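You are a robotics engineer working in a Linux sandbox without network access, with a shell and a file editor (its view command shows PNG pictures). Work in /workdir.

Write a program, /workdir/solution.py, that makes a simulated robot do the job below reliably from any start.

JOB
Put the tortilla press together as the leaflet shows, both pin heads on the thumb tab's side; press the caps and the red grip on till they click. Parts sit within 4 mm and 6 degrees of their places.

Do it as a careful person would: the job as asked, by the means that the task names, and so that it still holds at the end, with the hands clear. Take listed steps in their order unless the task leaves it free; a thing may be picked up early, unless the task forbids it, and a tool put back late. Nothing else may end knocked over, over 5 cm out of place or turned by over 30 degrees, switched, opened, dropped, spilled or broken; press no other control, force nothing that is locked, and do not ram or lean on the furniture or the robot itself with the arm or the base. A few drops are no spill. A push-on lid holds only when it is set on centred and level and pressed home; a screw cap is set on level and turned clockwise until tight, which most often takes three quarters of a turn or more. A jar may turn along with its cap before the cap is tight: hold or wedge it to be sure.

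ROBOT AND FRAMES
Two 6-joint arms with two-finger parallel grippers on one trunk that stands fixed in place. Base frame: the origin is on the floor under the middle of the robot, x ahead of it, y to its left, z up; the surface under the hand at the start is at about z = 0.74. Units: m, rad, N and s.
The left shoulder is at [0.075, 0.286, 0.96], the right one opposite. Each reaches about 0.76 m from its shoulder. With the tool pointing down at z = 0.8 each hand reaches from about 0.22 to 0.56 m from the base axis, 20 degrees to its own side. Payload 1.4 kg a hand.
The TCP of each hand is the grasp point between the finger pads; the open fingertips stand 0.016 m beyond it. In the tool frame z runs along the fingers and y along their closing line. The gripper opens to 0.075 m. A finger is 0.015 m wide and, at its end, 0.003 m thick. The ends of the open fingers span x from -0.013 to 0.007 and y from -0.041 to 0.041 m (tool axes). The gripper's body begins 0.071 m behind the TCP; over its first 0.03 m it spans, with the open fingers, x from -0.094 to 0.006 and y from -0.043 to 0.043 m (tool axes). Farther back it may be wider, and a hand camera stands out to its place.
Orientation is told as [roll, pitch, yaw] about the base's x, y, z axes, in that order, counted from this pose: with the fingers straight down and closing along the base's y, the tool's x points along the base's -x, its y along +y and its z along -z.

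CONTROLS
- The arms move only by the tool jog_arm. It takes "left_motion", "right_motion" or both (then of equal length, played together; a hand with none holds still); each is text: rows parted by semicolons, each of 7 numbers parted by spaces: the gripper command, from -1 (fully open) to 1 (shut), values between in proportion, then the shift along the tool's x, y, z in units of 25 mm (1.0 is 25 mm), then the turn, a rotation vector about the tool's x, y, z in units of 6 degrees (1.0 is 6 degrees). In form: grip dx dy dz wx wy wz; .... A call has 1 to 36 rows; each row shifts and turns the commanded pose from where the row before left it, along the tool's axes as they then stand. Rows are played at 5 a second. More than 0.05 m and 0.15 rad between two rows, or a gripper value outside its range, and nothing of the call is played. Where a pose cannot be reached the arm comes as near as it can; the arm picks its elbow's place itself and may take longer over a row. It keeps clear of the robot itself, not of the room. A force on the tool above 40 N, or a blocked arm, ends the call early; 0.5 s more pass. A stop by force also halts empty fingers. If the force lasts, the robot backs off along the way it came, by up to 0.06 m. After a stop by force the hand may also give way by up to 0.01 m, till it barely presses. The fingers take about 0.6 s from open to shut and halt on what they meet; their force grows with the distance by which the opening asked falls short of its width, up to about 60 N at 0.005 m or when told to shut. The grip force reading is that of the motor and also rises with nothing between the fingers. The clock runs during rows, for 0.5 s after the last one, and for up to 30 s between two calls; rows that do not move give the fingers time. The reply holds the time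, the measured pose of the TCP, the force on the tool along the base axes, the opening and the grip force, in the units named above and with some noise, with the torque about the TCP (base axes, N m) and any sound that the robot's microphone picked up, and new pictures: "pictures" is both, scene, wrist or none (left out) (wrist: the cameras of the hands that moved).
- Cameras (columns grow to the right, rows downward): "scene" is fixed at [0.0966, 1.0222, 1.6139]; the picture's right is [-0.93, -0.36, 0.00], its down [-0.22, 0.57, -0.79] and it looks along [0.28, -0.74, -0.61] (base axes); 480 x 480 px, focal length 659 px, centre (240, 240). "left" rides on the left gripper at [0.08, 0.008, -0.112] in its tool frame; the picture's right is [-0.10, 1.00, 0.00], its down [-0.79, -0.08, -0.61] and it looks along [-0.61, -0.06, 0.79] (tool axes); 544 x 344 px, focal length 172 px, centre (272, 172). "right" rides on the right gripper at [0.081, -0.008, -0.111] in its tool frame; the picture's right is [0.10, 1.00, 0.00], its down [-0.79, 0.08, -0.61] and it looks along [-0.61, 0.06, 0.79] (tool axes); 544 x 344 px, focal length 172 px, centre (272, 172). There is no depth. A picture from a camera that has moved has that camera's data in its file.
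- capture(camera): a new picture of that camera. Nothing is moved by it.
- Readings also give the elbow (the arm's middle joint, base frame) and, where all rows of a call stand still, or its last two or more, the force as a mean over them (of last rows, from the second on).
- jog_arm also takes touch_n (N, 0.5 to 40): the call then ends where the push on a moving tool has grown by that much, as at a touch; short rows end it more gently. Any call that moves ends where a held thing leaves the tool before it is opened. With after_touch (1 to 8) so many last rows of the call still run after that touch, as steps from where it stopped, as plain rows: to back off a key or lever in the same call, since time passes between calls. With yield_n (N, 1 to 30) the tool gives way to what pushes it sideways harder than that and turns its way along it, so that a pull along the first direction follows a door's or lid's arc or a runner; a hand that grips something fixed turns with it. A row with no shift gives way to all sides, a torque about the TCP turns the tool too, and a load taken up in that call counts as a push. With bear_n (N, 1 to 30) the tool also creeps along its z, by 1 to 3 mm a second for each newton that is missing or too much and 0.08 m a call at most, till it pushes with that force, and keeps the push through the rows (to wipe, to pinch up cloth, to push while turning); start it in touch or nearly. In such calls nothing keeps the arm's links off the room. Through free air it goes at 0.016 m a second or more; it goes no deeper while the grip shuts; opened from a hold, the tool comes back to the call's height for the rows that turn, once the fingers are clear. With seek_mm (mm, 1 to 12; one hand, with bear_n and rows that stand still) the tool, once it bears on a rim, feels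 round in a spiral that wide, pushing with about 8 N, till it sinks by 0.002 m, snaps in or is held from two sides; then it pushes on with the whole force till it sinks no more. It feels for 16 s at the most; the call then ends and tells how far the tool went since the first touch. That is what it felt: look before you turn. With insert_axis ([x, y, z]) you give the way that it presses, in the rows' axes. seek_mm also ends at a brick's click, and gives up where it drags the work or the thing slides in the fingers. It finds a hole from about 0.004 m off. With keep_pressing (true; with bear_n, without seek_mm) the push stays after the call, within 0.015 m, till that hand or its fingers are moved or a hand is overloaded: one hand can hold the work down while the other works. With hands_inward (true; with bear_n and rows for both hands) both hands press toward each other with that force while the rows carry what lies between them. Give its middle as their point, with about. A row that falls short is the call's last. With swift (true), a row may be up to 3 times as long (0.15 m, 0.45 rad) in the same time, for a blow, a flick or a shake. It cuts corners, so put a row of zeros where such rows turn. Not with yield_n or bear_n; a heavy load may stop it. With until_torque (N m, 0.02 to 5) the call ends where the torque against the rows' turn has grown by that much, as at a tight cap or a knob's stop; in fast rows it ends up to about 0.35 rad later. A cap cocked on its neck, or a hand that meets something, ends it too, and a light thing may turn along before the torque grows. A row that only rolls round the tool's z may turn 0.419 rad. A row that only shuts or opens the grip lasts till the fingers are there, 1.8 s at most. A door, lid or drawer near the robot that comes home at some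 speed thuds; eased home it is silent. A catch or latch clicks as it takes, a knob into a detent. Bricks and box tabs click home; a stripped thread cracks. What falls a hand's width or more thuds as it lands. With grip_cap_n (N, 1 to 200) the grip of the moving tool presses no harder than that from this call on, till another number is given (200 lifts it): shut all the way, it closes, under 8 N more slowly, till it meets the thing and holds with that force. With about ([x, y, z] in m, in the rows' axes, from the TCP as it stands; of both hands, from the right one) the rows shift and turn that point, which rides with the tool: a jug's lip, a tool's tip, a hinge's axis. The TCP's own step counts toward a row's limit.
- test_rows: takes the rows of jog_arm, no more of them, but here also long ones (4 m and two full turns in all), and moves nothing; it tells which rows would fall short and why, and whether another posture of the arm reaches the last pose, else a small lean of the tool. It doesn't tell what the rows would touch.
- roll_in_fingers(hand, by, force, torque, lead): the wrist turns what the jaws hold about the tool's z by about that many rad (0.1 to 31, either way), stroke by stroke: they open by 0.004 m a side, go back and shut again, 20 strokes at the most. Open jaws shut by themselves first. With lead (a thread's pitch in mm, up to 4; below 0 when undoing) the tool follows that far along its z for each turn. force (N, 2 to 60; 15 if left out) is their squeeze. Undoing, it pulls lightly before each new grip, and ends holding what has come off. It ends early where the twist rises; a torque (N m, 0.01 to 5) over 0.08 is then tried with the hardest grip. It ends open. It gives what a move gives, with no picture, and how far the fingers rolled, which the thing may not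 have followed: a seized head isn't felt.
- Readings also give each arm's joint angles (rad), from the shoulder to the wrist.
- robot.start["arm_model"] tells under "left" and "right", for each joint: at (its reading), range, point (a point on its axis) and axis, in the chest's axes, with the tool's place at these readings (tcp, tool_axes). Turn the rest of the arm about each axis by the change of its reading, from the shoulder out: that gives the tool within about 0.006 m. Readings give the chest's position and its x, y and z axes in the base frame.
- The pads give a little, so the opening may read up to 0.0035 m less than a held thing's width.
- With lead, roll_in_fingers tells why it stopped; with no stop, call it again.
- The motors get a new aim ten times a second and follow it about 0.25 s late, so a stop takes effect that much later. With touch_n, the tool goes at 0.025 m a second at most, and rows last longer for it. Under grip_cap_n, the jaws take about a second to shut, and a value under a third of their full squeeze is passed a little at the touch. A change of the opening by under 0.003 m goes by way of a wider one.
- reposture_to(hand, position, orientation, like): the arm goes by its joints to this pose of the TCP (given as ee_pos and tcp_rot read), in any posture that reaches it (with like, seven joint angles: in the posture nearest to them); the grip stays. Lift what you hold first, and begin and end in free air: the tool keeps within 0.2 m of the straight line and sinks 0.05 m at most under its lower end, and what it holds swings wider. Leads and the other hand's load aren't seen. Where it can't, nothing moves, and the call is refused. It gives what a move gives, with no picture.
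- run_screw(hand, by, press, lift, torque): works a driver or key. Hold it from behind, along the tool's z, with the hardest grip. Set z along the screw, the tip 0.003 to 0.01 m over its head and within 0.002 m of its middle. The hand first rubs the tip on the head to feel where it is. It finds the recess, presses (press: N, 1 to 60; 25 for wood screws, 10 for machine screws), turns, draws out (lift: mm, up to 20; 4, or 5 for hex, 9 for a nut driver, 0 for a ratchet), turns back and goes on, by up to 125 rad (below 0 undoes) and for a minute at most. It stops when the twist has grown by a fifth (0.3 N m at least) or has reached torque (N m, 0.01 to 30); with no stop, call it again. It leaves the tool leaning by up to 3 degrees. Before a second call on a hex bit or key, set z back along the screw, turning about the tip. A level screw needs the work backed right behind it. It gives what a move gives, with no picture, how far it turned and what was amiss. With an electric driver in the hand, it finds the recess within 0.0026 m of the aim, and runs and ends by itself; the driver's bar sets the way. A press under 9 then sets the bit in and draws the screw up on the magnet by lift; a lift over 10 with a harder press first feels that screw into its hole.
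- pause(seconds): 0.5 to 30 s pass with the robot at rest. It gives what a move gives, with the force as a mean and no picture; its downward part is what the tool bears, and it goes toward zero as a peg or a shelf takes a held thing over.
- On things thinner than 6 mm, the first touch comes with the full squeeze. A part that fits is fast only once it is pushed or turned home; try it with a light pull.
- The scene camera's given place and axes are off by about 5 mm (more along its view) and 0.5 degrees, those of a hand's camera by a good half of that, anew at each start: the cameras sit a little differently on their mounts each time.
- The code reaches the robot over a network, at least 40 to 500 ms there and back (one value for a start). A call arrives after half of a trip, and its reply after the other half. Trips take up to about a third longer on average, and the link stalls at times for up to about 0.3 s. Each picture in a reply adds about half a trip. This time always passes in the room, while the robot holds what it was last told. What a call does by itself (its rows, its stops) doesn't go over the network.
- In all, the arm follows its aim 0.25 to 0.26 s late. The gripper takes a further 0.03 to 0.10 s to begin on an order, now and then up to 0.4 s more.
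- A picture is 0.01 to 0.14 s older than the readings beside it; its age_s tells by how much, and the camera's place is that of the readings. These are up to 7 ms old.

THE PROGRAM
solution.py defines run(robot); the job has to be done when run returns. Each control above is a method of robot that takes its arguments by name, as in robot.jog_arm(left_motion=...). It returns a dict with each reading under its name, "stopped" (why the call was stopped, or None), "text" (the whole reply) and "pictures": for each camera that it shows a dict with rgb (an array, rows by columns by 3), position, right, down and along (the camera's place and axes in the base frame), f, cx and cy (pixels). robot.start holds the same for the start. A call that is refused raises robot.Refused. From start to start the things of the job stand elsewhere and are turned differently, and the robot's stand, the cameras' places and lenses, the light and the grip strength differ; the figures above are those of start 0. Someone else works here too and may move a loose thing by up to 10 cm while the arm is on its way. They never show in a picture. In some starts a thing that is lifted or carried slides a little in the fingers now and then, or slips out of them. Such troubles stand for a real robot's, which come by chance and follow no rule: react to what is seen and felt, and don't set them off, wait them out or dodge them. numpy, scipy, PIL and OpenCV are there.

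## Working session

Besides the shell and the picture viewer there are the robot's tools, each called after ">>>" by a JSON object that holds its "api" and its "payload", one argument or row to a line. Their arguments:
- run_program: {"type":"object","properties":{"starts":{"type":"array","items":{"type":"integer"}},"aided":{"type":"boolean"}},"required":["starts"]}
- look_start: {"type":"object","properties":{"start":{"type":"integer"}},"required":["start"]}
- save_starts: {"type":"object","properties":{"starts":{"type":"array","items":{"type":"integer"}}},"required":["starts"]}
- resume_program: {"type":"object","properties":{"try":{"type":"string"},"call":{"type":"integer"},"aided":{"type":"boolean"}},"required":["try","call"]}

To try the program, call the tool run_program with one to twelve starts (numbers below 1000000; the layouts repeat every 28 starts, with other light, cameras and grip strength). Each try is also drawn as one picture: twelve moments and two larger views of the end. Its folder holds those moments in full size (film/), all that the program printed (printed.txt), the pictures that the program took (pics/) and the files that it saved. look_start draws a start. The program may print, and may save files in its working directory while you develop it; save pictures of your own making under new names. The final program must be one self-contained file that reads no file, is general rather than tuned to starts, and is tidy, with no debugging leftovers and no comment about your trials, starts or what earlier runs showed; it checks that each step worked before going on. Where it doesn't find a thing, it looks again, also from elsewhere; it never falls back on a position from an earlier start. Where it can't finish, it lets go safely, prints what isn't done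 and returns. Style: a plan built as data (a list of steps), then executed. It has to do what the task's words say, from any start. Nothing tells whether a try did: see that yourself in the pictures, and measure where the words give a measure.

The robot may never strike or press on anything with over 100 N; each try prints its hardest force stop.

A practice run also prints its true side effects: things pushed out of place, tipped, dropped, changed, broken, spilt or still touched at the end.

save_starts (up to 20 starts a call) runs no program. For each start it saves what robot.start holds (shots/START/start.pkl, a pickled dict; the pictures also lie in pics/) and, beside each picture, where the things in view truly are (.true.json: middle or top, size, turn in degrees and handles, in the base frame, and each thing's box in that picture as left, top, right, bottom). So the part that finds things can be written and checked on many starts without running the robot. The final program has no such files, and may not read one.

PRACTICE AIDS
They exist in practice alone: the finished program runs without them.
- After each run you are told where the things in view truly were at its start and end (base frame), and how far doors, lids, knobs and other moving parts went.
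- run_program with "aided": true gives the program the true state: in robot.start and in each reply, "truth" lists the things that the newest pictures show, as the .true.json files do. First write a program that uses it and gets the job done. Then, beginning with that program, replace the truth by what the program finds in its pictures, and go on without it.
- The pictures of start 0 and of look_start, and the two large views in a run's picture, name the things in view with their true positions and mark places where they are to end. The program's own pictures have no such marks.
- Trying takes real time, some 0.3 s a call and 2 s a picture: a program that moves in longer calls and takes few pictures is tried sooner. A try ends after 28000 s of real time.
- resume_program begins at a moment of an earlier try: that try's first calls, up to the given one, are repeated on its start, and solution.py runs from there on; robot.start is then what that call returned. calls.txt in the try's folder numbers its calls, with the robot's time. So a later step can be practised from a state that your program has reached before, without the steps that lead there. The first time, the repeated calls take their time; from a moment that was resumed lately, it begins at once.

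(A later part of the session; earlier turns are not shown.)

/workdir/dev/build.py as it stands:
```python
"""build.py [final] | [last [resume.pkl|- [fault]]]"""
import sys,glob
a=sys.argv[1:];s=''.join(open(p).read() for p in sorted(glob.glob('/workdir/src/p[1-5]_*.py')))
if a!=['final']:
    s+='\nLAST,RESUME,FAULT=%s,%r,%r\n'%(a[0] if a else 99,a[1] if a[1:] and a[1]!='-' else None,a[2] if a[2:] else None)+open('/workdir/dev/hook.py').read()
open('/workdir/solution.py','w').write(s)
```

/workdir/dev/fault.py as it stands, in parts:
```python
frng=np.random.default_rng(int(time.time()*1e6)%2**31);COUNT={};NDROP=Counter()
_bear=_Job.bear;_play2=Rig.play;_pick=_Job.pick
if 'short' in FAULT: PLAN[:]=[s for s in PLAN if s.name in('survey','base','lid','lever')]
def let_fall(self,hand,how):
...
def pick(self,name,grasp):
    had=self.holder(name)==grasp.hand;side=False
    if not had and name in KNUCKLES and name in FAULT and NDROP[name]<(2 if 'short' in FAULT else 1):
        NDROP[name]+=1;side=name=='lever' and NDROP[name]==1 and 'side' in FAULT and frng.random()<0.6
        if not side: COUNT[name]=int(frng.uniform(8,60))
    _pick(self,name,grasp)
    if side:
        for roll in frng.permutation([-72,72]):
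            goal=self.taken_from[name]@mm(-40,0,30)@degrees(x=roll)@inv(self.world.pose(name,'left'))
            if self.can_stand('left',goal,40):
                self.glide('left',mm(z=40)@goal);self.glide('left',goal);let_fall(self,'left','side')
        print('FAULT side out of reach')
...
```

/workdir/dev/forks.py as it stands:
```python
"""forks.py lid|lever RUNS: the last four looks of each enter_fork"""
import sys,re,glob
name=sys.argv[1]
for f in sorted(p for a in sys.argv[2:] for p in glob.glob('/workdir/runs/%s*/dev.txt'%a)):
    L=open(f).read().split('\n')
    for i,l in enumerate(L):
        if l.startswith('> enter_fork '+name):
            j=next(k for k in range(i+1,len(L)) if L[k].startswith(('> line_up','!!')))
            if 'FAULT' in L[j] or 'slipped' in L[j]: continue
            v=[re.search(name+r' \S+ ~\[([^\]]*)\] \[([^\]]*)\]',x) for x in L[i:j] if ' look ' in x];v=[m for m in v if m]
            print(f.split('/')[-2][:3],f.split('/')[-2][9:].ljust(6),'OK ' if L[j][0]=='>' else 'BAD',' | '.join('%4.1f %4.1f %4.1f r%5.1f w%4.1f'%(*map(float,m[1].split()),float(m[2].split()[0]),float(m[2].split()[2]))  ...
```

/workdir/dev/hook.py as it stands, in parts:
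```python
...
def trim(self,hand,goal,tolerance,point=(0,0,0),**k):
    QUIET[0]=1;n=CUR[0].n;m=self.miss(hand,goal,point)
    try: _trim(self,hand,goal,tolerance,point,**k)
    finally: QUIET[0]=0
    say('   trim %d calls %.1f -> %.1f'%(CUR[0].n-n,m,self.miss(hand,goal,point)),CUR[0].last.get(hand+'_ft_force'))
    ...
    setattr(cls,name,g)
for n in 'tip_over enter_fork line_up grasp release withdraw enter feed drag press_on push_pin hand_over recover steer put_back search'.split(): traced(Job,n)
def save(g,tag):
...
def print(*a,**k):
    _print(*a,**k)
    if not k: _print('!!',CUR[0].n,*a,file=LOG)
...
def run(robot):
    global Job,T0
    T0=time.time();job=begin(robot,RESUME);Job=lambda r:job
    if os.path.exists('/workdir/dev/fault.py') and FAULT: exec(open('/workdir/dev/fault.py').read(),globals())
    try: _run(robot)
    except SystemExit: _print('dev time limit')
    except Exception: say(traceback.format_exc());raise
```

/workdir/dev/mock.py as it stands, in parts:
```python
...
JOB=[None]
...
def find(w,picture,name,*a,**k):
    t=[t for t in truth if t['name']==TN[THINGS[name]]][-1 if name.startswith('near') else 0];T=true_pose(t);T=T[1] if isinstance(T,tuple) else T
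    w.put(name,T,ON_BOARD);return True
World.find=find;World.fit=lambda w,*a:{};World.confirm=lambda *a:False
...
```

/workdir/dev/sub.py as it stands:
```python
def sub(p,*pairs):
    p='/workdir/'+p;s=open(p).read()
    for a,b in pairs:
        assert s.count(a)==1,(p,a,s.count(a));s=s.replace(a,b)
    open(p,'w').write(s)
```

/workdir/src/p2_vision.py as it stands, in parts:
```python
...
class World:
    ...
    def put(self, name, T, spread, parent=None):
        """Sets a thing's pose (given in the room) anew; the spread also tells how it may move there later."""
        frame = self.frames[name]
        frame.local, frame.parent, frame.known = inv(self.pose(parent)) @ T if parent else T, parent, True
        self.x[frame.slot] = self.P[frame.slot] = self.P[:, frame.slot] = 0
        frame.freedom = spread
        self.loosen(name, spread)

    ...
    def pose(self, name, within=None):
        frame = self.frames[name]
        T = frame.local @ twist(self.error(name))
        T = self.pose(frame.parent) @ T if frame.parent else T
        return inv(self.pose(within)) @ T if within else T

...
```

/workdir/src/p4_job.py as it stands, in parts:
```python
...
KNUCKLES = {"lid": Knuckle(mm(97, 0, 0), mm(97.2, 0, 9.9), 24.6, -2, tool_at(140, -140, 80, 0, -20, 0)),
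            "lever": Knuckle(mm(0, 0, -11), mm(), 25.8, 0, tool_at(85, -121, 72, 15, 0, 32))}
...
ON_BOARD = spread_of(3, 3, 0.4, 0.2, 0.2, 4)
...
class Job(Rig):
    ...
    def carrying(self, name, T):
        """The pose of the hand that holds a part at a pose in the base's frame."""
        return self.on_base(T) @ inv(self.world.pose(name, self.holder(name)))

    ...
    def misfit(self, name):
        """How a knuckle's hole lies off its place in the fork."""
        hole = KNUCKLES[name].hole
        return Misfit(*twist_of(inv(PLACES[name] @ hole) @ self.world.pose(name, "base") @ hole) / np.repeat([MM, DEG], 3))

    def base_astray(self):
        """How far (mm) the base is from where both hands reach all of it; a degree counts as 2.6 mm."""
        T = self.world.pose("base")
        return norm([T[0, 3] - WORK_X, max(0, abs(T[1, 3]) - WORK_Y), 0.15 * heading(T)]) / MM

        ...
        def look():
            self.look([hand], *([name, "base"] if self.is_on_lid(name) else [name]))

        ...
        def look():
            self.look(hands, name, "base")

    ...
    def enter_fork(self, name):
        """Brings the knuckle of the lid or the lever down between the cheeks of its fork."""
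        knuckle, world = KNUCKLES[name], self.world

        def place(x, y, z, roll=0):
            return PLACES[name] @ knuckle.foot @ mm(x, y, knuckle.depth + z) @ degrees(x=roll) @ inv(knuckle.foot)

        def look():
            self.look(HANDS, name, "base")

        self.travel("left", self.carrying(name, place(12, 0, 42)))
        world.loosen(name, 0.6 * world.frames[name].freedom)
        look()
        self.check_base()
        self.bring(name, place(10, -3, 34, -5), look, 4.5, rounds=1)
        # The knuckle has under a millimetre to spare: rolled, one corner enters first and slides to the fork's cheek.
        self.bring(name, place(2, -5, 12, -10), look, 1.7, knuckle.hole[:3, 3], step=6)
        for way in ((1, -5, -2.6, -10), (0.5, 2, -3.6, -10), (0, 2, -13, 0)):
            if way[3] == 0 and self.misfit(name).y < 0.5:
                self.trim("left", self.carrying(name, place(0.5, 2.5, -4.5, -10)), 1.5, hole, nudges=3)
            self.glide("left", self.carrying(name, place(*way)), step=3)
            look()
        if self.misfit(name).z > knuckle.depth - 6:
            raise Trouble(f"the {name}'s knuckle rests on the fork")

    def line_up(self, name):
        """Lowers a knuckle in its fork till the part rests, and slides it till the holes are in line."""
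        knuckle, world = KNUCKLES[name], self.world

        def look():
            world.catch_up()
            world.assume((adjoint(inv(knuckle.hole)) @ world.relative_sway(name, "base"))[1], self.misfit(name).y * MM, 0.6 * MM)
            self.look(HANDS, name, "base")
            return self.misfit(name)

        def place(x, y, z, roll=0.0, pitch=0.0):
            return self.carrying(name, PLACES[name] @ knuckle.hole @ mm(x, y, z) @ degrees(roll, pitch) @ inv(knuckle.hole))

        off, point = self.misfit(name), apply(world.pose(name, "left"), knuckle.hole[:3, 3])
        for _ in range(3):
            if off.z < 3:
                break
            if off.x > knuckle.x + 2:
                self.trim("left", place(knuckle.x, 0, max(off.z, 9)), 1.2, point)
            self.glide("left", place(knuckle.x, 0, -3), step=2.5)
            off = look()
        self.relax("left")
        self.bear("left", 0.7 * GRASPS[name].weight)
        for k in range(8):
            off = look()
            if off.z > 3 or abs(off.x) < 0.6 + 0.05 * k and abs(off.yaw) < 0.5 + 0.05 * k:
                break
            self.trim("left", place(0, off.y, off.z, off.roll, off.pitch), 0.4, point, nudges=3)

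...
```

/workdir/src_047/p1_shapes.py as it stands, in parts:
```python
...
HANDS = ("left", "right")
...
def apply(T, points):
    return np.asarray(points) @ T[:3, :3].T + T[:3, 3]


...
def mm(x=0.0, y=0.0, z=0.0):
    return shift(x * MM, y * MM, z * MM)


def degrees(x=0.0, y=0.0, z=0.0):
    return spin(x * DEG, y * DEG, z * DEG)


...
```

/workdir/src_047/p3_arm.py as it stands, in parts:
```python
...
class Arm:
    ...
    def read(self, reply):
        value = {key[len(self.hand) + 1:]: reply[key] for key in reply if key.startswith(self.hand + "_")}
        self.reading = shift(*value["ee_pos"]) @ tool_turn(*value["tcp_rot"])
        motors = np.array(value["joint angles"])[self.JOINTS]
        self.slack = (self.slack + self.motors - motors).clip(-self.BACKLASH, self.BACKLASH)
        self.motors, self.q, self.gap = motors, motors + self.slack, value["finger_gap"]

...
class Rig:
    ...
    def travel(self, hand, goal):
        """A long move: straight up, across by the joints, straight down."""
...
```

```bash
cd /workdir && cat > /tmp/ed6.py <<'EOF'
exec(open('dev/sub.py').read())
sub('src/p4_job.py',
('''        for way in ((1, -5, -2.6, -10), (0.5, 2, -3.6, -10), (0, 2, -13, 0)):
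            if way[3] == 0 and self.misfit(name).y < 0.5:
                self.trim("left", self.carrying(name, place(0.5, 2.5, -4.5, -10)), 1.5, hole, nudges=3)
            self.glide("left", self.carrying(name, place(*way)), step=3)
            look()
''','''        glide(place(1, -5, -2.6, -10))
        glide(place(0.5, 2, -3.6, -10))
        if self.misfit(name).y < 0.8:
            self.trim("left", self.carrying(name, place(0.5, 2.5, -4.5, -10)), 1.5, self.hole_in_hand(name), nudges=3)
        glide(place(0, 2, -13))
'''),
('''            self.look(HANDS, name, "base")

        self.travel("left", self.carrying(name, place(12, 0, 42)))
''','''            self.look(HANDS, name, "base")

        def glide(T):
            self.glide("left", self.carrying(name, T), step=3)
            look()

        self.travel("left", self.carrying(name, place(12, 0, 42)))
'''),
('''self.misfit(name), apply(world.pose(name, "left"), knuckle.hole[:3, 3])''','''self.misfit(name), self.hole_in_hand(name)'''),
('''    def base_astray(self):
''','''    def hole_in_hand(self, name):
        return (self.world.pose(name, "left") @ KNUCKLES[name].hole)[:3, 3]

    def base_astray(self):
'''))
sub('dev/hook.py',("'tip_over ","'set_upright "))
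sub('dev/fault.py',("('survey','base','lid','lever')","('survey','base','lid','far pin','lever')"),
("if not side: COUNT[name]=int(frng.uniform(8,60))","if not side: COUNT[name]=int(frng.uniform(8,60) if NDROP[name]>1 else frng.uniform(35,62))"),
("frng.random()<0.6","frng.random()<0.2"))
EOF
python3 /tmp/ed6.py; OMP_NUM_THREADS=1 python3 dev/mock.py 3; OMP_NUM_THREADS=1 python3 dev/mock.py 7 0.02 3 | tail -4
cat > /tmp/m2.py <<'EOF'
import sys
s=open('/workdir/dev/mock.py').read().replace("    w.put(name,T,ON_BOARD);return True","    if name=='lever' and not SEEN: SEEN.append(1);T=T@mm(z=8)@degrees(x=ROLL)\n    w.put(name,T,ON_BOARD);return True")
for ROLL in (90,-90):
    SEEN=[];exec(s);print(JOB[0].last_places.keys())
EOF
OMP_NUM_THREADS=1 python3 /tmp/m2.py 24; python3 dev/build.py 99 - short,side,lever
```

```text
The press is put together.
601 calls 5 s
push the near pin through from the thumb tab's side: the base does not show where it was
push the near pin through from the thumb tab's side: the base does not show where it was
The press is put together.
855 calls 8 s
The press is put together.
631 calls 5 s
dict_keys(['lever'])
The press is put together.
631 calls 5 s
dict_keys(['lever'])
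```

>>> {"api": "run_program", "payload": {
  "starts": [2800,2801,2802,2803,2804,2806,2812,2813,2814,2817,2824,2823]
}}

```text
start 2800: the program ran to its end; ended at 537 s after 375 calls; force stops 0; side effects: none; picture: runs/050_start2800/film.png
truly, at the start (base frame, m): press base middle [0.528, -0.013, 0.775], turned -88.0 degrees; press lid middle [0.519, 0.335, 0.769], turned -81.0 degrees; press lever middle [0.529, 0.212, 0.767], turned -81.0 degrees; brass pin middle [0.442, -0.211, 0.757], turned -179.0 degrees; brass pin middle [0.497, -0.21, 0.757], turned -179.0 degrees; lever grip middle [0.604, -0.204, 0.759], turned -179.0 degrees; pin cap middle [0.55, -0.161, 0.757], turned -179.0 degrees; pin cap middle [0.552, -0.221, 0.757], turned -179.0 degrees; lid board middle [0.516, 0.297, 0.748], turned -81.0 degrees; pin board middle [0.517, -0.205, 0.746], turned -89.0 degrees
truly, at the end (base frame, m): press base middle [0.352, -0.001, 0.775], turned -91.0 degrees; press lid middle [0.366, -0.003, 0.773], turned -91.0 degrees; press lever middle [0.347, 0.0, 0.797], turned -91.0 degrees; brass pin middle [0.449, -0.003, 0.77], turned -1.0 degrees; brass pin middle [0.497, -0.21, 0.757], turned -179.0 degrees; lever grip middle [0.604, -0.203, 0.759], turned -179.0 degrees; pin cap middle [0.551, -0.161, 0.757], turned -179.0 degrees; pin cap middle [0.552, -0.221, 0.757], turned -179.0 degrees; pin board middle [0.517, -0.205, 0.746], turned -89.0 degrees; tortilla press leaflet middle [0.782, -0.041, 0.873], turned -91.0 degrees; lid board middle [0.516, 0.297, 0.748], turned -81.0 degrees
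0:7/19s 1:22/49s 2:66/137s 3:119/265s lay the lever into the tall fork: the lever has slipped out of the left hand
FAULT drop lever [255.   -4.  835.9] [-10.5  -0.2  -0.2]
lay the lever into the tall fork: the lever has slipped out of the left hand
5:96/625s The press is put together.

start 2801: the program ran to its end; ended at 607 s after 321 calls; force stops 0; side effects: none; picture: runs/050_start2801/film.png
truly, at the start (base frame, m): press base middle [0.503, 0.013, 0.775], turned -85.0 degrees; press lid middle [0.54, 0.321, 0.769], turned -87.0 degrees; press lever middle [0.536, 0.198, 0.767], turned -87.0 degrees; brass pin middle [0.45, -0.209, 0.757], turned -180.0 degrees; brass pin middle [0.505, -0.209, 0.757], turned -180.0 degrees; lever grip middle [0.612, -0.205, 0.759], turned -180.0 degrees; pin cap middle [0.559, -0.162, 0.757], turned 180.0 degrees; pin cap middle [0.559, -0.222, 0.757], turned 180.0 degrees; lid board middle [0.532, 0.283, 0.748], turned -87.0 degrees; pin board middle [0.525, -0.205, 0.746], turned -90.0 degrees
truly, at the end (base frame, m): press base middle [0.349, -0.001, 0.775], turned -89.0 degrees; press lid middle [0.363, -0.004, 0.773], turned -89.0 degrees; press lever middle [0.344, -0.002, 0.797], turned -89.0 degrees; brass pin middle [0.446, 0.0, 0.77], turned -179.0 degrees; brass pin middle [0.505, -0.209, 0.757], turned 0.0 degrees; lever grip middle [0.612, -0.205, 0.759], turned 180.0 degrees; pin cap middle [0.559, -0.162, 0.757], turned 180.0 degrees; pin cap middle [0.559, -0.222, 0.757], turned 180.0 degrees; pin board middle [0.525, -0.205, 0.746], turned -90.0 degrees; lid board middle [0.532, 0.283, 0.748], turned -87.0 degrees; tortilla press leaflet middle [0.781, 0.108, 0.873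], turned -89.0 degrees
0:7/36s 1:24/68s 2:70/175s 3:99/316s FAULT drop lever [257.   -1.2 838.6] [-8.1  0.3  0.7]
lay the lever into the tall fork: the lever has slipped out of the left hand
FAULT drop lever [445.2 307.5 809.4] [-46.9  -0.1   2.9]
lay the lever into the tall fork: the lever has slipped out of the left hand
5:65/624s The press is put together.

start 2802: the program ran to its end; ended at 427 s after 257 calls; force stops 0; side effects: none; picture: runs/050_start2802/film.png
truly, at the start (base frame, m): press base middle [0.509, 0.019, 0.775], turned -107.0 degrees; press lid middle [0.531, 0.329, 0.769], turned -89.0 degrees; press lever middle [0.523, 0.206, 0.767], turned -89.0 degrees; brass pin middle [0.45, -0.209, 0.757], turned -180.0 degrees; brass pin middle [0.505, -0.209, 0.757], turned -180.0 degrees; lever grip middle [0.612, -0.205, 0.759], turned -180.0 degrees; pin cap middle [0.559, -0.162, 0.757], turned 180.0 degrees; pin cap middle [0.559, -0.222, 0.757], turned 180.0 degrees; lid board middle [0.522, 0.291, 0.748], turned -89.0 degrees; pin board middle [0.525, -0.205, 0.746], turned -90.0 degrees
truly, at the end (base frame, m): press base middle [0.363, 0.005, 0.775], turned -88.0 degrees; press lid middle [0.377, 0.002, 0.773], turned -88.0 degrees; press lever middle [0.357, 0.005, 0.797], turned -88.0 degrees; brass pin middle [0.459, 0.007, 0.77], turned -178.0 degrees; brass pin middle [0.508, -0.208, 0.757], turned 0.0 degrees; lever grip middle [0.617, -0.204, 0.759], turned 0.0 degrees; pin cap middle [0.562, -0.161, 0.757], turned 179.0 degrees; pin cap middle [0.563, -0.221, 0.757], turned 0.0 degrees; pin board middle [0.527, -0.204, 0.746], turned -90.0 degrees; tortilla press leaflet middle [0.784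, 0.012, 0.873], turned -90.0 degrees; lid board middle [0.522, 0.291, 0.748], turned -89.0 degrees
0:7/25s 1:22/55s 2:62/152s 3:107/302s FAULT side lever [381.8 204.6 797.9] [-72.4   0.3   1.1]
FAULT side out of reach
5:59/402s The press is put together.

start 2803: the program ran to its end; ended at 789 s after 397 calls; force stops 0; side effects: none; picture: runs/050_start2803/film.png
truly, at the start (base frame, m): press base middle [0.543, 0.086, 0.775], turned -93.0 degrees; press lid middle [0.528, 0.446, 0.769], turned -84.0 degrees; press lever middle [0.53, 0.324, 0.767], turned -84.0 degrees; brass pin middle [0.45, -0.109, 0.757], turned -180.0 degrees; brass pin middle [0.505, -0.109, 0.757], turned -180.0 degrees; lever grip middle [0.612, -0.105, 0.759], turned -180.0 degrees; pin cap middle [0.559, -0.062, 0.757], turned 180.0 degrees; pin cap middle [0.559, -0.122, 0.757], turned 180.0 degrees; pin board middle [0.525, -0.105, 0.746], turned -90.0 degrees
truly, at the end (base frame, m): press base middle [0.367, 0.054, 0.775], turned -88.0 degrees; press lid middle [0.38, 0.052, 0.773], turned -88.0 degrees; press lever middle [0.361, 0.054, 0.797], turned -88.0 degrees; brass pin middle [0.463, 0.057, 0.77], turned -178.0 degrees; brass pin middle [0.507, -0.109, 0.757], turned 180.0 degrees; lever grip middle [0.617, -0.105, 0.759], turned 0.0 degrees; pin cap middle [0.562, -0.062, 0.757], turned 180.0 degrees; pin cap middle [0.562, -0.122, 0.757], turned 180.0 degrees; pin board middle [0.528, -0.105, 0.746], turned -90.0 degrees; tortilla press leaflet middle [0.784, 0.107, 0.873], turned -89.0 degrees; lid board middle [0.522, 0.408, 0.748], turned -84.0 degrees
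0:7/27s 1:28/66s 2:71/178s 3:110/341s FAULT drop lever [266.7  50.5 833.3] [-10.    0.2   3.2]
lay the lever into the tall fork: the lever has slipped out of the left hand
FAULT drop lever [263.9  49.  829.1] [-9.6  0.7  3.3]
lay the lever into the tall fork: the lever has slipped out of the left hand
5:102/765s The press is put together.

start 2804: the program ran to its end; ended at 743 s after 470 calls; force stops 0; side effects: none; picture: runs/050_start2804/film.png
truly, at the start (base frame, m): press base middle [0.538, 0.056, 0.775], turned -78.0 degrees; press lid middle [0.549, 0.381, 0.769], turned -96.0 degrees; press lever middle [0.525, 0.261, 0.767], turned -96.0 degrees; brass pin middle [0.436, -0.165, 0.757], turned -178.0 degrees; brass pin middle [0.491, -0.163, 0.757], turned -178.0 degrees; lever grip middle [0.598, -0.155, 0.759], turned -178.0 degrees; pin cap middle [0.544, -0.114, 0.757], turned -178.0 degrees; pin cap middle [0.546, -0.174, 0.757], turned -178.0 degrees; lid board middle [0.535, 0.345, 0.748], turned -96.0 degrees
truly, at the end (base frame, m): press base middle [0.375, 0.026, 0.775], turned -90.0 degrees; press lid middle [0.39, 0.022, 0.773], turned -89.0 degrees; press lever middle [0.529, 0.259, 0.762], turned 83.0 degrees; brass pin middle [0.472, 0.024, 0.77], turned 0.0 degrees; brass pin middle [0.491, -0.163, 0.757], turned -178.0 degrees; lever grip middle [0.598, -0.155, 0.759], turned -178.0 degrees; pin cap middle [0.544, -0.114, 0.757], turned -178.0 degrees; pin cap middle [0.546, -0.173, 0.757], turned -178.0 degrees; lid board middle [0.535, 0.345, 0.748], turned -96.0 degrees; pin board middle [0.511, -0.158, 0.746], turned -88.0 degrees
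0:7/33s 1:29/68s 2:92/178s 3:109/307s FAULT drop lever [265.7  23.8 833.3] [-9.9 -0.   1.7]
lay the lever into the tall fork: the lever has slipped out of the left hand
lay the lever into the tall fork: the lever does not show where it was
FAULT drop lever [350.3 122.9 860.1] [-73.   -6.1   2.3]
lay the lever into the tall fork: the lever has slipped out of the left hand
lay the lever into the tall fork: the lever's knuckle rests on the fork
lay the lever into the tall fork: the lever has slid in the fingers
lay the lever into the tall fork: the lever's knuckle rests on the fork
Not done: lay the lever into the tall fork

start 2806: the program ran to its end; ended at 344 s after 294 calls; force stops 0; side effects: none; picture: runs/050_start2806/film.png
truly, at the start (base frame, m): press base middle [0.504, 0.044, 0.775], turned -89.0 degrees; press lid middle [0.519, 0.339, 0.769], turned -82.0 degrees; press lever middle [0.527, 0.217, 0.767], turned -82.0 degrees; brass pin middle [0.45, -0.209, 0.757], turned -180.0 degrees; brass pin middle [0.505, -0.209, 0.757], turned -180.0 degrees; lever grip middle [0.612, -0.205, 0.759], turned -180.0 degrees; pin cap middle [0.559, -0.162, 0.757], turned 180.0 degrees; pin cap middle [0.559, -0.222, 0.757], turned 180.0 degrees; lid board middle [0.515, 0.301, 0.748], turned -82.0 degrees; pin board middle [0.525, -0.205, 0.746], turned -90.0 degrees
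truly, at the end (base frame, m): press base middle [0.36, 0.01, 0.775], turned -87.0 degrees; press lid middle [0.374, 0.007, 0.773], turned -87.0 degrees; press lever middle [0.355, 0.01, 0.797], turned -87.0 degrees; brass pin middle [0.456, 0.013, 0.77], turned -177.0 degrees; brass pin middle [0.505, -0.209, 0.757], turned 179.0 degrees; lever grip middle [0.613, -0.205, 0.759], turned -180.0 degrees; pin cap middle [0.562, -0.162, 0.757], turned 0.0 degrees; pin cap middle [0.56, -0.222, 0.757], turned 180.0 degrees; pin board middle [0.526, -0.205, 0.746], turned -90.0 degrees; tortilla press leaflet middle [0.766, -0.052, 0.873], turned -90.0 degrees; lid board middle [0.515, 0.301, 0.748], turned -82.0 degrees
0:7/31s 1:22/57s 2:84/161s 3:112/280s FAULT side lever [392.3 199.8 798.6] [-72.3   0.1   8.3]
FAULT side out of reach
5:69/373s The press is put together.

start 2812: the program ran to its end; ended at 778 s after 361 calls; force stops 0; side effects: none; picture: runs/050_start2812/film.png
truly, at the start (base frame, m): press base middle [0.522, -0.031, 0.775], turned -103.0 degrees; press lid middle [0.536, 0.276, 0.769], turned -91.0 degrees; press lever middle [0.525, 0.154, 0.767], turned -91.0 degrees; brass pin middle [0.45, -0.259, 0.757], turned -180.0 degrees; brass pin middle [0.505, -0.259, 0.757], turned -180.0 degrees; lever grip middle [0.612, -0.255, 0.759], turned -180.0 degrees; pin cap middle [0.559, -0.212, 0.757], turned 180.0 degrees; pin cap middle [0.559, -0.272, 0.757], turned 180.0 degrees; lid board middle [0.526, 0.239, 0.748], turned -91.0 degrees
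truly, at the end (base frame, m): press base middle [0.361, -0.001, 0.775], turned -91.0 degrees; press lid middle [0.375, -0.003, 0.773], turned -92.0 degrees; press lever middle [0.348, -0.043, 0.785], turned -103.0 degrees; brass pin middle [0.458, -0.003, 0.77], turned -1.0 degrees; brass pin middle [0.505, -0.26, 0.757], turned 180.0 degrees; lever grip middle [0.612, -0.255, 0.759], turned -180.0 degrees; pin cap middle [0.561, -0.212, 0.757], turned 0.0 degrees; pin cap middle [0.561, -0.272, 0.757], turned 0.0 degrees; pin board middle [0.525, -0.255, 0.746], turned -90.0 degrees; lid board middle [0.526, 0.239, 0.748], turned -91.0 degrees
0:7/37s 1:24/71s 2:70/170s 3:109/316s FAULT drop lever [261.8   0.9 815.3] [-6.8  0.  -1.6]
lay the lever into the tall fork: the lever has slipped out of the left hand
FAULT drop lever [261.8  -0.2 835.3] [-9.1  0.3 -2.1]
lay the lever into the tall fork: the left hand was held back on its way
lay the lever into the tall fork: the lever does not show where it was
lay the lever into the tall fork: the lever is out of reach
lay the lever into the tall fork: the lever is out of reach
lay the lever into the tall fork: the lever is out of reach
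Not done: lay the lever into the tall fork

start 2813: the program ran to its end; ended at 531 s after 363 calls; force stops 0; side effects: none; picture: runs/050_start2813/film.png
truly, at the start (base frame, m): press base middle [0.547, 0.084, 0.775], turned -88.0 degrees; press lid middle [0.537, 0.382, 0.769], turned -87.0 degrees; press lever middle [0.533, 0.259, 0.767], turned -87.0 degrees; brass pin middle [0.45, -0.159, 0.757], turned -180.0 degrees; brass pin middle [0.505, -0.159, 0.757], turned -180.0 degrees; lever grip middle [0.612, -0.155, 0.759], turned -180.0 degrees; pin cap middle [0.559, -0.112, 0.757], turned 180.0 degrees; pin cap middle [0.559, -0.172, 0.757], turned 180.0 degrees; lid board middle [0.53, 0.344, 0.748], turned -87.0 degrees; pin board middle [0.525, -0.155, 0.746], turned -90.0 degrees
truly, at the end (base frame, m): press base middle [0.346, 0.041, 0.775], turned -89.0 degrees; press lid middle [0.36, 0.039, 0.773], turned -89.0 degrees; press lever middle [0.342, 0.041, 0.797], turned -89.0 degrees; brass pin middle [0.443, 0.041, 0.77], turned -180.0 degrees; brass pin middle [0.505, -0.159, 0.757], turned 0.0 degrees; lever grip middle [0.612, -0.155, 0.759], turned 180.0 degrees; pin cap middle [0.559, -0.112, 0.757], turned 180.0 degrees; pin cap middle [0.559, -0.172, 0.757], turned 180.0 degrees; pin board middle [0.525, -0.155, 0.746], turned -90.0 degrees; tortilla press leaflet middle [0.795, 0.073, 0.873], turned -90.0 degrees; lid board middle [0.53, 0.344, 0.748], turned -87.0 degrees
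0:7/33s 1:21/59s 2:73/149s 3:122/286s FAULT drop lever [248.   40.6 832.3] [-10.1  -0.1  -0.6]
lay the lever into the tall fork: the lever has slipped out of the left hand
lay the lever into the tall fork: the lever does not show where it was
FAULT drop lever [443.1 231.3 766.6] [ 1.5 -0.3  2.4]
5:88/634s The press is put together.

start 2814: the program ran to its end; ended at 736 s after 490 calls; force stops 0; side effects: none; picture: runs/050_start2814/film.png
truly, at the start (base frame, m): press base middle [0.517, 0.017, 0.775], turned -92.0 degrees; press lid middle [0.549, 0.317, 0.769], turned -91.0 degrees; press lever middle [0.537, 0.195, 0.767], turned -91.0 degrees; brass pin middle [0.45, -0.209, 0.757], turned -180.0 degrees; brass pin middle [0.505, -0.209, 0.757], turned -180.0 degrees; lever grip middle [0.612, -0.205, 0.759], turned -180.0 degrees; pin cap middle [0.559, -0.162, 0.757], turned 180.0 degrees; pin cap middle [0.559, -0.222, 0.757], turned 180.0 degrees; lid board middle [0.539, 0.28, 0.748], turned -91.0 degrees; pin board middle [0.525, -0.205, 0.746], turned -90.0 degrees
truly, at the end (base frame, m): press base middle [0.359, 0.007, 0.775], turned -88.0 degrees; press lid middle [0.374, 0.005, 0.773], turned -88.0 degrees; press lever middle [0.547, 0.193, 0.762], turned 90.0 degrees; brass pin middle [0.456, 0.009, 0.77], turned -179.0 degrees; brass pin middle [0.506, -0.208, 0.757], turned -180.0 degrees; lever grip middle [0.613, -0.204, 0.759], turned 180.0 degrees; pin cap middle [0.562, -0.161, 0.757], turned 0.0 degrees; pin cap middle [0.562, -0.221, 0.757], turned 0.0 degrees; lid board middle [0.539, 0.28, 0.748], turned -91.0 degrees; pin board middle [0.526, -0.203, 0.746], turned -90.0 degrees
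0:7/19s 1:22/46s 2:79/152s 3:116/282s FAULT drop lever [259.3   0.3 837.3] [-8.1  0.1  1.3]
lay the lever into the tall fork: the lever has slipped out of the left hand
FAULT drop lever [446.3 312.  798.5] [-46.   -0.8  -1.1]
lay the lever into the tall fork: the lever has slipped out of the left hand
lay the lever into the tall fork: the lever's knuckle rests on the fork
lay the lever into the tall fork: the lever's knuckle rests on the fork
lay the lever into the tall fork: the lever has slid in the fingers
lay the lever into the tall fork: the lever has slipped out of the left hand
Not done: lay the lever into the tall fork

start 2817: the program ran to its end; ended at 648 s after 392 calls; force stops 0; side effects: none; picture: runs/050_start2817/film.png
truly, at the start (base frame, m): press base middle [0.528, 0.101, 0.775], turned -109.0 degrees; press lid middle [0.532, 0.425, 0.769], turned -90.0 degrees; press lever middle [0.522, 0.303, 0.767], turned -90.0 degrees; brass pin middle [0.45, -0.109, 0.757], turned -180.0 degrees; brass pin middle [0.505, -0.109, 0.757], turned -180.0 degrees; lever grip middle [0.612, -0.105, 0.759], turned -180.0 degrees; pin cap middle [0.559, -0.062, 0.757], turned 180.0 degrees; pin cap middle [0.559, -0.122, 0.757], turned 180.0 degrees; lid board middle [0.522, 0.388, 0.748], turned -90.0 degrees; pin board middle [0.525, -0.105, 0.746], turned -90.0 degrees
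truly, at the end (base frame, m): press base middle [0.344, 0.058, 0.775], turned -88.0 degrees; press lid middle [0.358, 0.055, 0.773], turned -87.0 degrees; press lever middle [0.463, 0.288, 0.764], turned 180.0 degrees; brass pin middle [0.441, 0.061, 0.77], turned -177.0 degrees; brass pin middle [0.506, -0.109, 0.757], turned 180.0 degrees; lever grip middle [0.616, -0.105, 0.759], turned 0.0 degrees; pin cap middle [0.562, -0.062, 0.757], turned 1.0 degrees; pin cap middle [0.561, -0.122, 0.757], turned -179.0 degrees; lid board middle [0.523, 0.39, 0.748], turned -90.0 degrees; pin board middle [0.526, -0.105, 0.746], turned -90.0 degrees
0:7/34s 1:22/62s 2:95/179s 3:108/304s FAULT drop lever [263.9  55.2 858.2] [-4.2  0.3  0.6]
lay the lever into the tall fork: the lever has slipped out of the left hand
FAULT drop lever [294.3  72.1 870.7] [-67.7   5.2 -12.4]
lay the lever into the tall fork: the lever has slipped out of the left hand
lay the lever into the tall fork: the lever does not show where it was
lay the lever into the tall fork: the lever does not show where it was
lay the lever into the tall fork: the left hand does not reach there
lay the lever into the tall fork: the lever does not show where it was
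Not done: lay the lever into the tall fork

start 2824: the program ran to its end; ended at 728 s after 409 calls; force stops 0; side effects: none; picture: runs/050_start2824/film.png
truly, at the start (base frame, m): press base middle [0.496, -0.096, 0.775], turned -92.0 degrees; press lid middle [0.554, 0.224, 0.769], turned -94.0 degrees; press lever middle [0.535, 0.102, 0.767], turned -94.0 degrees; brass pin middle [0.45, -0.309, 0.757], turned -180.0 degrees; brass pin middle [0.505, -0.309, 0.757], turned -180.0 degrees; lever grip middle [0.612, -0.305, 0.759], turned -180.0 degrees; pin cap middle [0.559, -0.262, 0.757], turned 180.0 degrees; pin cap middle [0.559, -0.322, 0.757], turned 180.0 degrees; lid board middle [0.542, 0.187, 0.748], turned -94.0 degrees; pin board middle [0.525, -0.305, 0.746], turned -90.0 degrees
truly, at the end (base frame, m): press base middle [0.336, -0.051, 0.775], turned -91.0 degrees; press lid middle [0.35, -0.054, 0.773], turned -90.0 degrees; press lever middle [0.331, -0.05, 0.797], turned -91.0 degrees; brass pin middle [0.432, -0.053, 0.77], turned 179.0 degrees; brass pin middle [0.505, -0.309, 0.757], turned -180.0 degrees; lever grip middle [0.612, -0.305, 0.759], turned 180.0 degrees; pin cap middle [0.56, -0.262, 0.757], turned 179.0 degrees; pin cap middle [0.561, -0.322, 0.757], turned 0.0 degrees; pin board middle [0.525, -0.305, 0.746], turned -90.0 degrees; lid board middle [0.542, 0.187, 0.748], turned -94.0 degrees; tortilla press leaflet middle [0.79, -0.079, 0.873], turned -87.0 degrees
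0:7/42s 1:22/73s 2:80/178s 3:109/315s FAULT side lever [401.4 117.  798.6] [-72.    0.   -3.6]
lay the lever into the tall fork: the lever has slipped out of the left hand
lay the lever into the tall fork: the lever has slipped out of the left hand
FAULT drop lever [320.9   6.8 874.4] [ -0.7   1.2 -13.9]
lay the lever into the tall fork: the lever has slipped out of the left hand
5:99/761s The press is put together.

start 2823: the program ran to its end; ended at 633 s after 453 calls; force stops 0; side effects: none; picture: runs/050_start2823/film.png
truly, at the start (base frame, m): press base middle [0.502, -0.068, 0.775], turned -97.0 degrees; press lid middle [0.524, 0.278, 0.769], turned -83.0 degrees; press lever middle [0.529, 0.156, 0.767], turned -83.0 degrees; brass pin middle [0.45, -0.259, 0.757], turned -180.0 degrees; brass pin middle [0.505, -0.259, 0.757], turned -180.0 degrees; lever grip middle [0.612, -0.255, 0.759], turned -180.0 degrees; pin cap middle [0.559, -0.212, 0.757], turned 180.0 degrees; pin cap middle [0.559, -0.272, 0.757], turned 180.0 degrees; lid board middle [0.519, 0.24, 0.748], turned -83.0 degrees; pin board middle [0.525, -0.255, 0.746], turned -90.0 degrees
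truly, at the end (base frame, m): press base middle [0.365, -0.033, 0.775], turned -90.0 degrees; press lid middle [0.379, -0.039, 0.773], turned -89.0 degrees; press lever middle [0.354, -0.033, 0.792], turned 90.0 degrees; brass pin middle [0.462, -0.035, 0.77], turned 0.0 degrees; brass pin middle [0.505, -0.259, 0.757], turned 5.0 degrees; lever grip middle [0.612, -0.255, 0.759], turned 180.0 degrees; pin cap middle [0.559, -0.212, 0.757], turned 180.0 degrees; pin cap middle [0.559, -0.272, 0.757], turned 180.0 degrees; pin board middle [0.525, -0.255, 0.746], turned -90.0 degrees; lid board middle [0.519, 0.239, 0.748], turned -83.0 degrees; tortilla press leaflet middle [0.816, 0.001, 0.873], turned -89.0 degrees
0:7/34s 1:24/62s 2:94/167s 3:105/281s FAULT drop lever [270.1 -30.9 832.6] [-10.3   0.   -1.2]
lay the lever into the tall fork: the lever has slipped out of the left hand
FAULT drop lever [404.1 175.6 870.3] [-58.1  -2.2   3.5]
lay the lever into the tall fork: the lever has slipped out of the left hand
lay the lever into the tall fork: the lever's knuckle rests on the fork
lay the lever into the tall fork: the fingers do not get round the lever
5:61/711s The press is put together.
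```

```bash
cd /workdir; for s in 2812 2817; do echo == $s; n=$(grep -n 'FAULT drop' runs/050_start$s/dev.txt | tail -1 | cut -d: -f1); sed -n "$n,\$p" runs/050_start$s/dev.txt | grep ' find \|!!\|> set\|look\|stopped' | cut -c1-150 | head -32; done; for s in 2804 2813; do echo == $s; n=$(grep -n 'FAULT drop' runs/050_start$s/dev.txt | head -1 | cut -d: -f1); sed -n "$n,\$p" runs/050_start$s/dev.txt | grep ' find \|!!\|> set\|look' | cut -c1-120 | head -14; done; python3 dev/forks.py lid 050
```

```text
== 2812
!! 288 FAULT drop lever [261.8  -0.2 835.3] [-9.1  0.3 -2.1]
!! 289 lay the lever into the tall fork: the left hand was held back on its way
   296 look r1.1/0.1 base 0.80 [357.9  -3.3 740.1] [-0.   0.1 -2.1] x1
   299 look l0.7/0.5 r0.3/0.0 lever 0.28/0.13 ~[13.4 -1.  64.8] [-0.9 -0.4 -0. ] H[66.7  0.8 -2.8] [-179.8  -11.6 -179.4] | base 0.67/0.81 [357.8  -3.
!! 299 lay the lever into the tall fork: the lever does not show where it was
   313 find l0.0/0.0 lever False [644.9 154.  795. ] [-90.    4.  -13.7] x21
   316 find l0.0/0.0 lever False [612.4 111.7 765. ] [-90.    4.  -38.7] x39
   319 find l0.0/0.0 lever False [586.8 152.9 754. ] [0.  0.  8.5] x57
   322 find l0.0/0.0 lever False [425.5 101.5 795. ] [90.   4.  80.7] x75
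   328 find r0.0/0.0 lever False [427.4 100.7 765. ] [90.   4.  -2.6] x93
   334 find l0.0/0.0 lever True [636.  132.8 797.2] [ 86.2   8.7 -84.5] x111
> set_upright lever
!! 337 lay the lever into the tall fork: the lever is out of reach
   342 find l0.0/0.0 lever False [649.3 102.1 791.2] [-94.   -0.7 -89.3] x129
   348 find r0.3/0.1 lever True [661.9  48.  780. ] [ -5.7   9.  -84. ] x147
!! 351 lay the lever into the tall fork: the lever is out of reach
   356 find r0.1/0.0 lever True [664.8  46.8 768.5] [ 91.9   8.3 -82.1] x165
> set_upright lever
!! 359 lay the lever into the tall fork: the lever is out of reach
!! 359 Not done: lay the lever into the tall fork
== 2817
!! 290 FAULT drop lever [294.3  72.1 870.7] [-67.7   5.2 -12.4]
!! 292 lay the lever into the tall fork: the lever has slipped out of the left hand
   299 find l0.1/0.0 lever True ~[ 53.8  52.2 -11.7] [-85.9   4.1 -43.4] x19
> set_upright lever
   305 look l3.9/0.1 lever 0.73 ~[53.  51.  -6.6] [-89.   -0.4 -43.7] x1
   307 look l0.6/0.1 lever 0.70 ~[53.  51.  -6.4] [-89.4  -0.4 -43.7] x1
   309 look l0.6/0.1 lever 0.69 ~[53.  51.  -6.5] [-89.3  -0.4 -43.7] x1
   313 look l0.3/0.1 lever 0.71 ~[53.  51.  -6.5] [-89.2  -0.5 -43.7] x1
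   318 look l0.0/0.0 lever 0.70 ~[51.7 52.4 51.2] [-89.5   0.6 -43.3] H[64.5  2.6 -1.1] [  89.9  -12.2 -179.8] x1
   327 find l0.1/0.0 lever True [445.5 310.2 764.6] [ 7.1  2.4 -0.1] x19
   333 look l0.2/0.0 lever 0.46 [451.1 307.4 744.6] [11.5 -3.9  0.7] x3
!! 333 lay the lever into the tall fork: the lever does not show where it was
   338 find l0.3/0.0 lever True [441.  303.9 761.4] [74.1  1.2 -0.3] x21
> set_upright lever
   344 look l0.5/0.0 lever 0.72 [441.7 303.7 762.1] [73.1  1.1 -0.6] x1
   346 look l1.3/0.2 lever 0.64 [441.8 303.6 762.4] [72.8  1.2 -0.6] x2
   348 look l1.6/0.3 lever 0.56 [441.8 303.5 762.1] [72.3  1.1 -0.5] x3
   354 look l0.3/0.3 lever 0.57 [441.8 303.4 762. ] [72.2  1.1 -0.5] x1
   359 look l0.0/0.0 lever 0.46 H[56.1 -2.3 10.4] [ -90.     4.6 -179.9] x3
!! 359 lay the lever into the tall fork: the lever does not show where it was
> set_upright lever
!! 368 lay the lever into the tall fork: the left hand does not reach there
   373 find l0.6/0.1 lever True [384.4 301.6 755.1] [ 75.9  -3.2 -12.9] x21
> set_upright lever
   379 look l0.9/0.0 lever 0.73 [385.4 301.4 756.6] [ 74.7  -2.9 -13.7] x1
   381 look l0.7/0.1 lever 0.59 [385.5 301.3 756.6] [ 74.4  -2.9 -13.6] x3
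   383 look l0.8/0.5 lever 0.54 [385.5 301.3 756.4] [ 74.   -2.9 -13.6] x3
   387 look l1.0/0.4 lever 0.52 [385.5 301.2 756.3] [ 73.8  -2.9 -13.5] x1
!! 387 lay the lever into the tall fork: the lever does not show where it was
!! 387 Not done: lay the lever into the tall fork
== 2804
!! 264 FAULT drop lever [265.7  23.8 833.3] [-9.9 -0.   1.7]
!! 266 lay the lever into the tall fork: the lever has slipped out of the left hand
   276 find l0.1/0.0 lever True ~[ 11.1 -11.1 -17.9] [77.6 -4.6  7.5] x20
> set_upright lever
   282 look l2.3/0.2 lever 0.53 ~[ 10.  -11.3 -11.3] [73.6 -1.6  7.8] x3
!! 282 lay the lever into the tall fork: the lever does not show where it was
   287 find l0.0/0.0 lever True ~[ 4.7 -2.6 -5.8] [-89.6   0.8   6.6] x21
> set_upright lever
   293 look l0.5/0.0 lever 0.75 ~[ 4.5 -2.8 -4.2] [-89.9   0.    6.6] x1
   295 look l0.2/0.1 lever 0.66 ~[ 4.5 -2.8 -4.2] [-89.7   0.    6.6] x2
   297 look l0.6/0.1 lever 0.62 ~[ 4.5 -2.8 -4.2] [-89.6   0.    6.6] x3
   302 look l0.0/0.0 lever 0.70 ~[ 4.9 -2.8 52.2] [-90.    0.3   6.4] H[66.6  2.7 -2.5] [  90.   -12.9 -179.9] x1
!! 303 FAULT drop lever [350.3 122.9 860.1] [-73.   -6.1   2.3]
!! 305 lay the lever into the tall fork: the lever has slipped out of the left hand
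== 2813
!! 253 FAULT drop lever [248.   40.6 832.3] [-10.1  -0.1  -0.6]
!! 255 lay the lever into the tall fork: the lever has slipped out of the left hand
   265 find l0.6/0.1 lever True ~[  2.6  -4.  -16.2] [75.5 -3.2 -9.2] x19
> set_upright lever
   271 look l1.8/0.1 lever 0.68 ~[  4.   -1.6 -11.2] [74.8 -3.4 -9.8] x1
   273 look l1.3/0.1 lever 0.51 ~[  3.9  -1.8 -10.9] [74.5 -3.2 -9.8] x3
!! 273 lay the lever into the tall fork: the lever does not show where it was
   278 find l0.3/0.0 lever True ~[  0.9   3.5 -10.6] [-93.5   1.1  -9.1] x21
> set_upright lever
   284 look l1.3/0.0 lever 0.73 ~[ 2.8  6.3 -6.5] [-89.1  -0.2  -9.6] x1
   286 look l1.6/0.3 lever 0.68 ~[ 2.6  6.3 -6.2] [-89.   -0.1  -9.6] x2
   288 look l0.8/0.1 lever 0.67 ~[ 2.6  6.3 -6.2] [-89.   -0.1  -9.6] x1
   293 look l0.0/0.0 lever 0.67 ~[ 1.9  7.2 50.4] [-88.9   0.5  -9.7] H[66.1  2.8 -2.1] [  89.9  -12.5 -179.8] x1
   302 find l0.5/0.1 lever True [446.6 226.3 745.1] [-14.1  -1.9   2.7] x19
050 2800   OK   2.4 -3.1 37.3 r -9.8 w-0.0 |  3.5 -3.2 31.9 r-10.8 w 0.3 | -0.3  0.1 21.5 r-10.3 w-0.3 |  2.2  1.1 10.2 r -1.1 w 0.3
050 2801   OK   0.6 -3.1 35.8 r -9.9 w-0.2 |  2.7 -4.4 29.0 r-10.7 w 0.5 |  1.0  2.3 21.4 r-10.0 w-0.1 |  1.4  0.6  9.5 r -0.9 w 0.3
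050 2802   OK   1.7 -2.5 37.3 r-10.0 w 0.1 |  1.5 -3.3 29.6 r-10.8 w-0.0 |  1.7  1.2 21.6 r-10.5 w-0.4 | -0.4 -0.2  9.7 r -0.8 w 0.4
050 2803   OK   2.0 -2.1 37.0 r-10.1 w 0.1 |  5.0 -3.9 29.7 r-10.4 w 0.5 |  0.6  1.2 21.0 r-10.3 w-0.4 |  1.9  0.5 11.3 r -1.0 w 0.1
050 2804   OK   1.4 -2.9 36.7 r -9.7 w-0.0 |  3.5 -4.4 31.6 r-11.1 w 0.2 |  1.1  1.7 22.0 r-10.4 w-0.4 |  1.6  0.2  9.8 r -0.9 w 0.1
050 2806   OK   2.4 -2.1 35.0 r-10.3 w 0.1 | -0.1 -0.8 22.5 r -9.7 w 0.0 |  0.9 -0.5 21.6 r-10.0 w-0.3 | -1.2  0.1 11.3 r -1.4 w 0.3
050 2812   OK   2.6 -1.8 36.9 r-10.1 w 0.5 |  2.0 -4.9 22.8 r-10.0 w 0.2 |  1.6 -3.4 21.4 r-10.5 w-0.6 |  3.3  0.8 16.1 r -1.4 w 0.6
050 2813   OK   1.5 -2.4 36.2 r-10.2 w 0.1 |  2.7 -2.8 26.3 r-10.0 w 0.4 |  0.6  1.0 20.5 r-10.3 w-0.2 | -2.1  0.9  8.8 r -0.3 w 0.2
050 2814   OK   1.2 -2.8 36.2 r-10.2 w 0.1 |  3.9 -5.2 31.0 r-10.8 w 0.1 |  1.3  1.1 21.8 r-10.2 w-0.3 |  1.9  0.0 10.8 r -1.1 w 0.2
050 2817   OK   2.1 -2.4 37.5 r-10.0 w 0.0 |  2.0 -4.0 26.3 r-10.4 w 0.0 | -1.4  0.8 20.4 r-10.2 w-0.5 |  2.5 -0.4  9.9 r -0.9 w 0.2
050 2823   OK   3.1 -2.9 36.2 r -9.7 w 0.5 |  2.2 -4.6 27.7 r-10.5 w-0.1 | -1.4 -1.8 21.4 r-10.0 w-0.7 | -1.0  0.3 12.6 r -1.7 w 0.0
050 2824   OK   3.0 -2.7 36.5 r-10.0 w 0.2 |  2.8 -3.1 29.9 r-10.7 w 0.4 |  0.3 -1.8 21.9 r-11.1 w 0.0 |  4.3  0.9  9.1 r -0.7 w 0.7
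```

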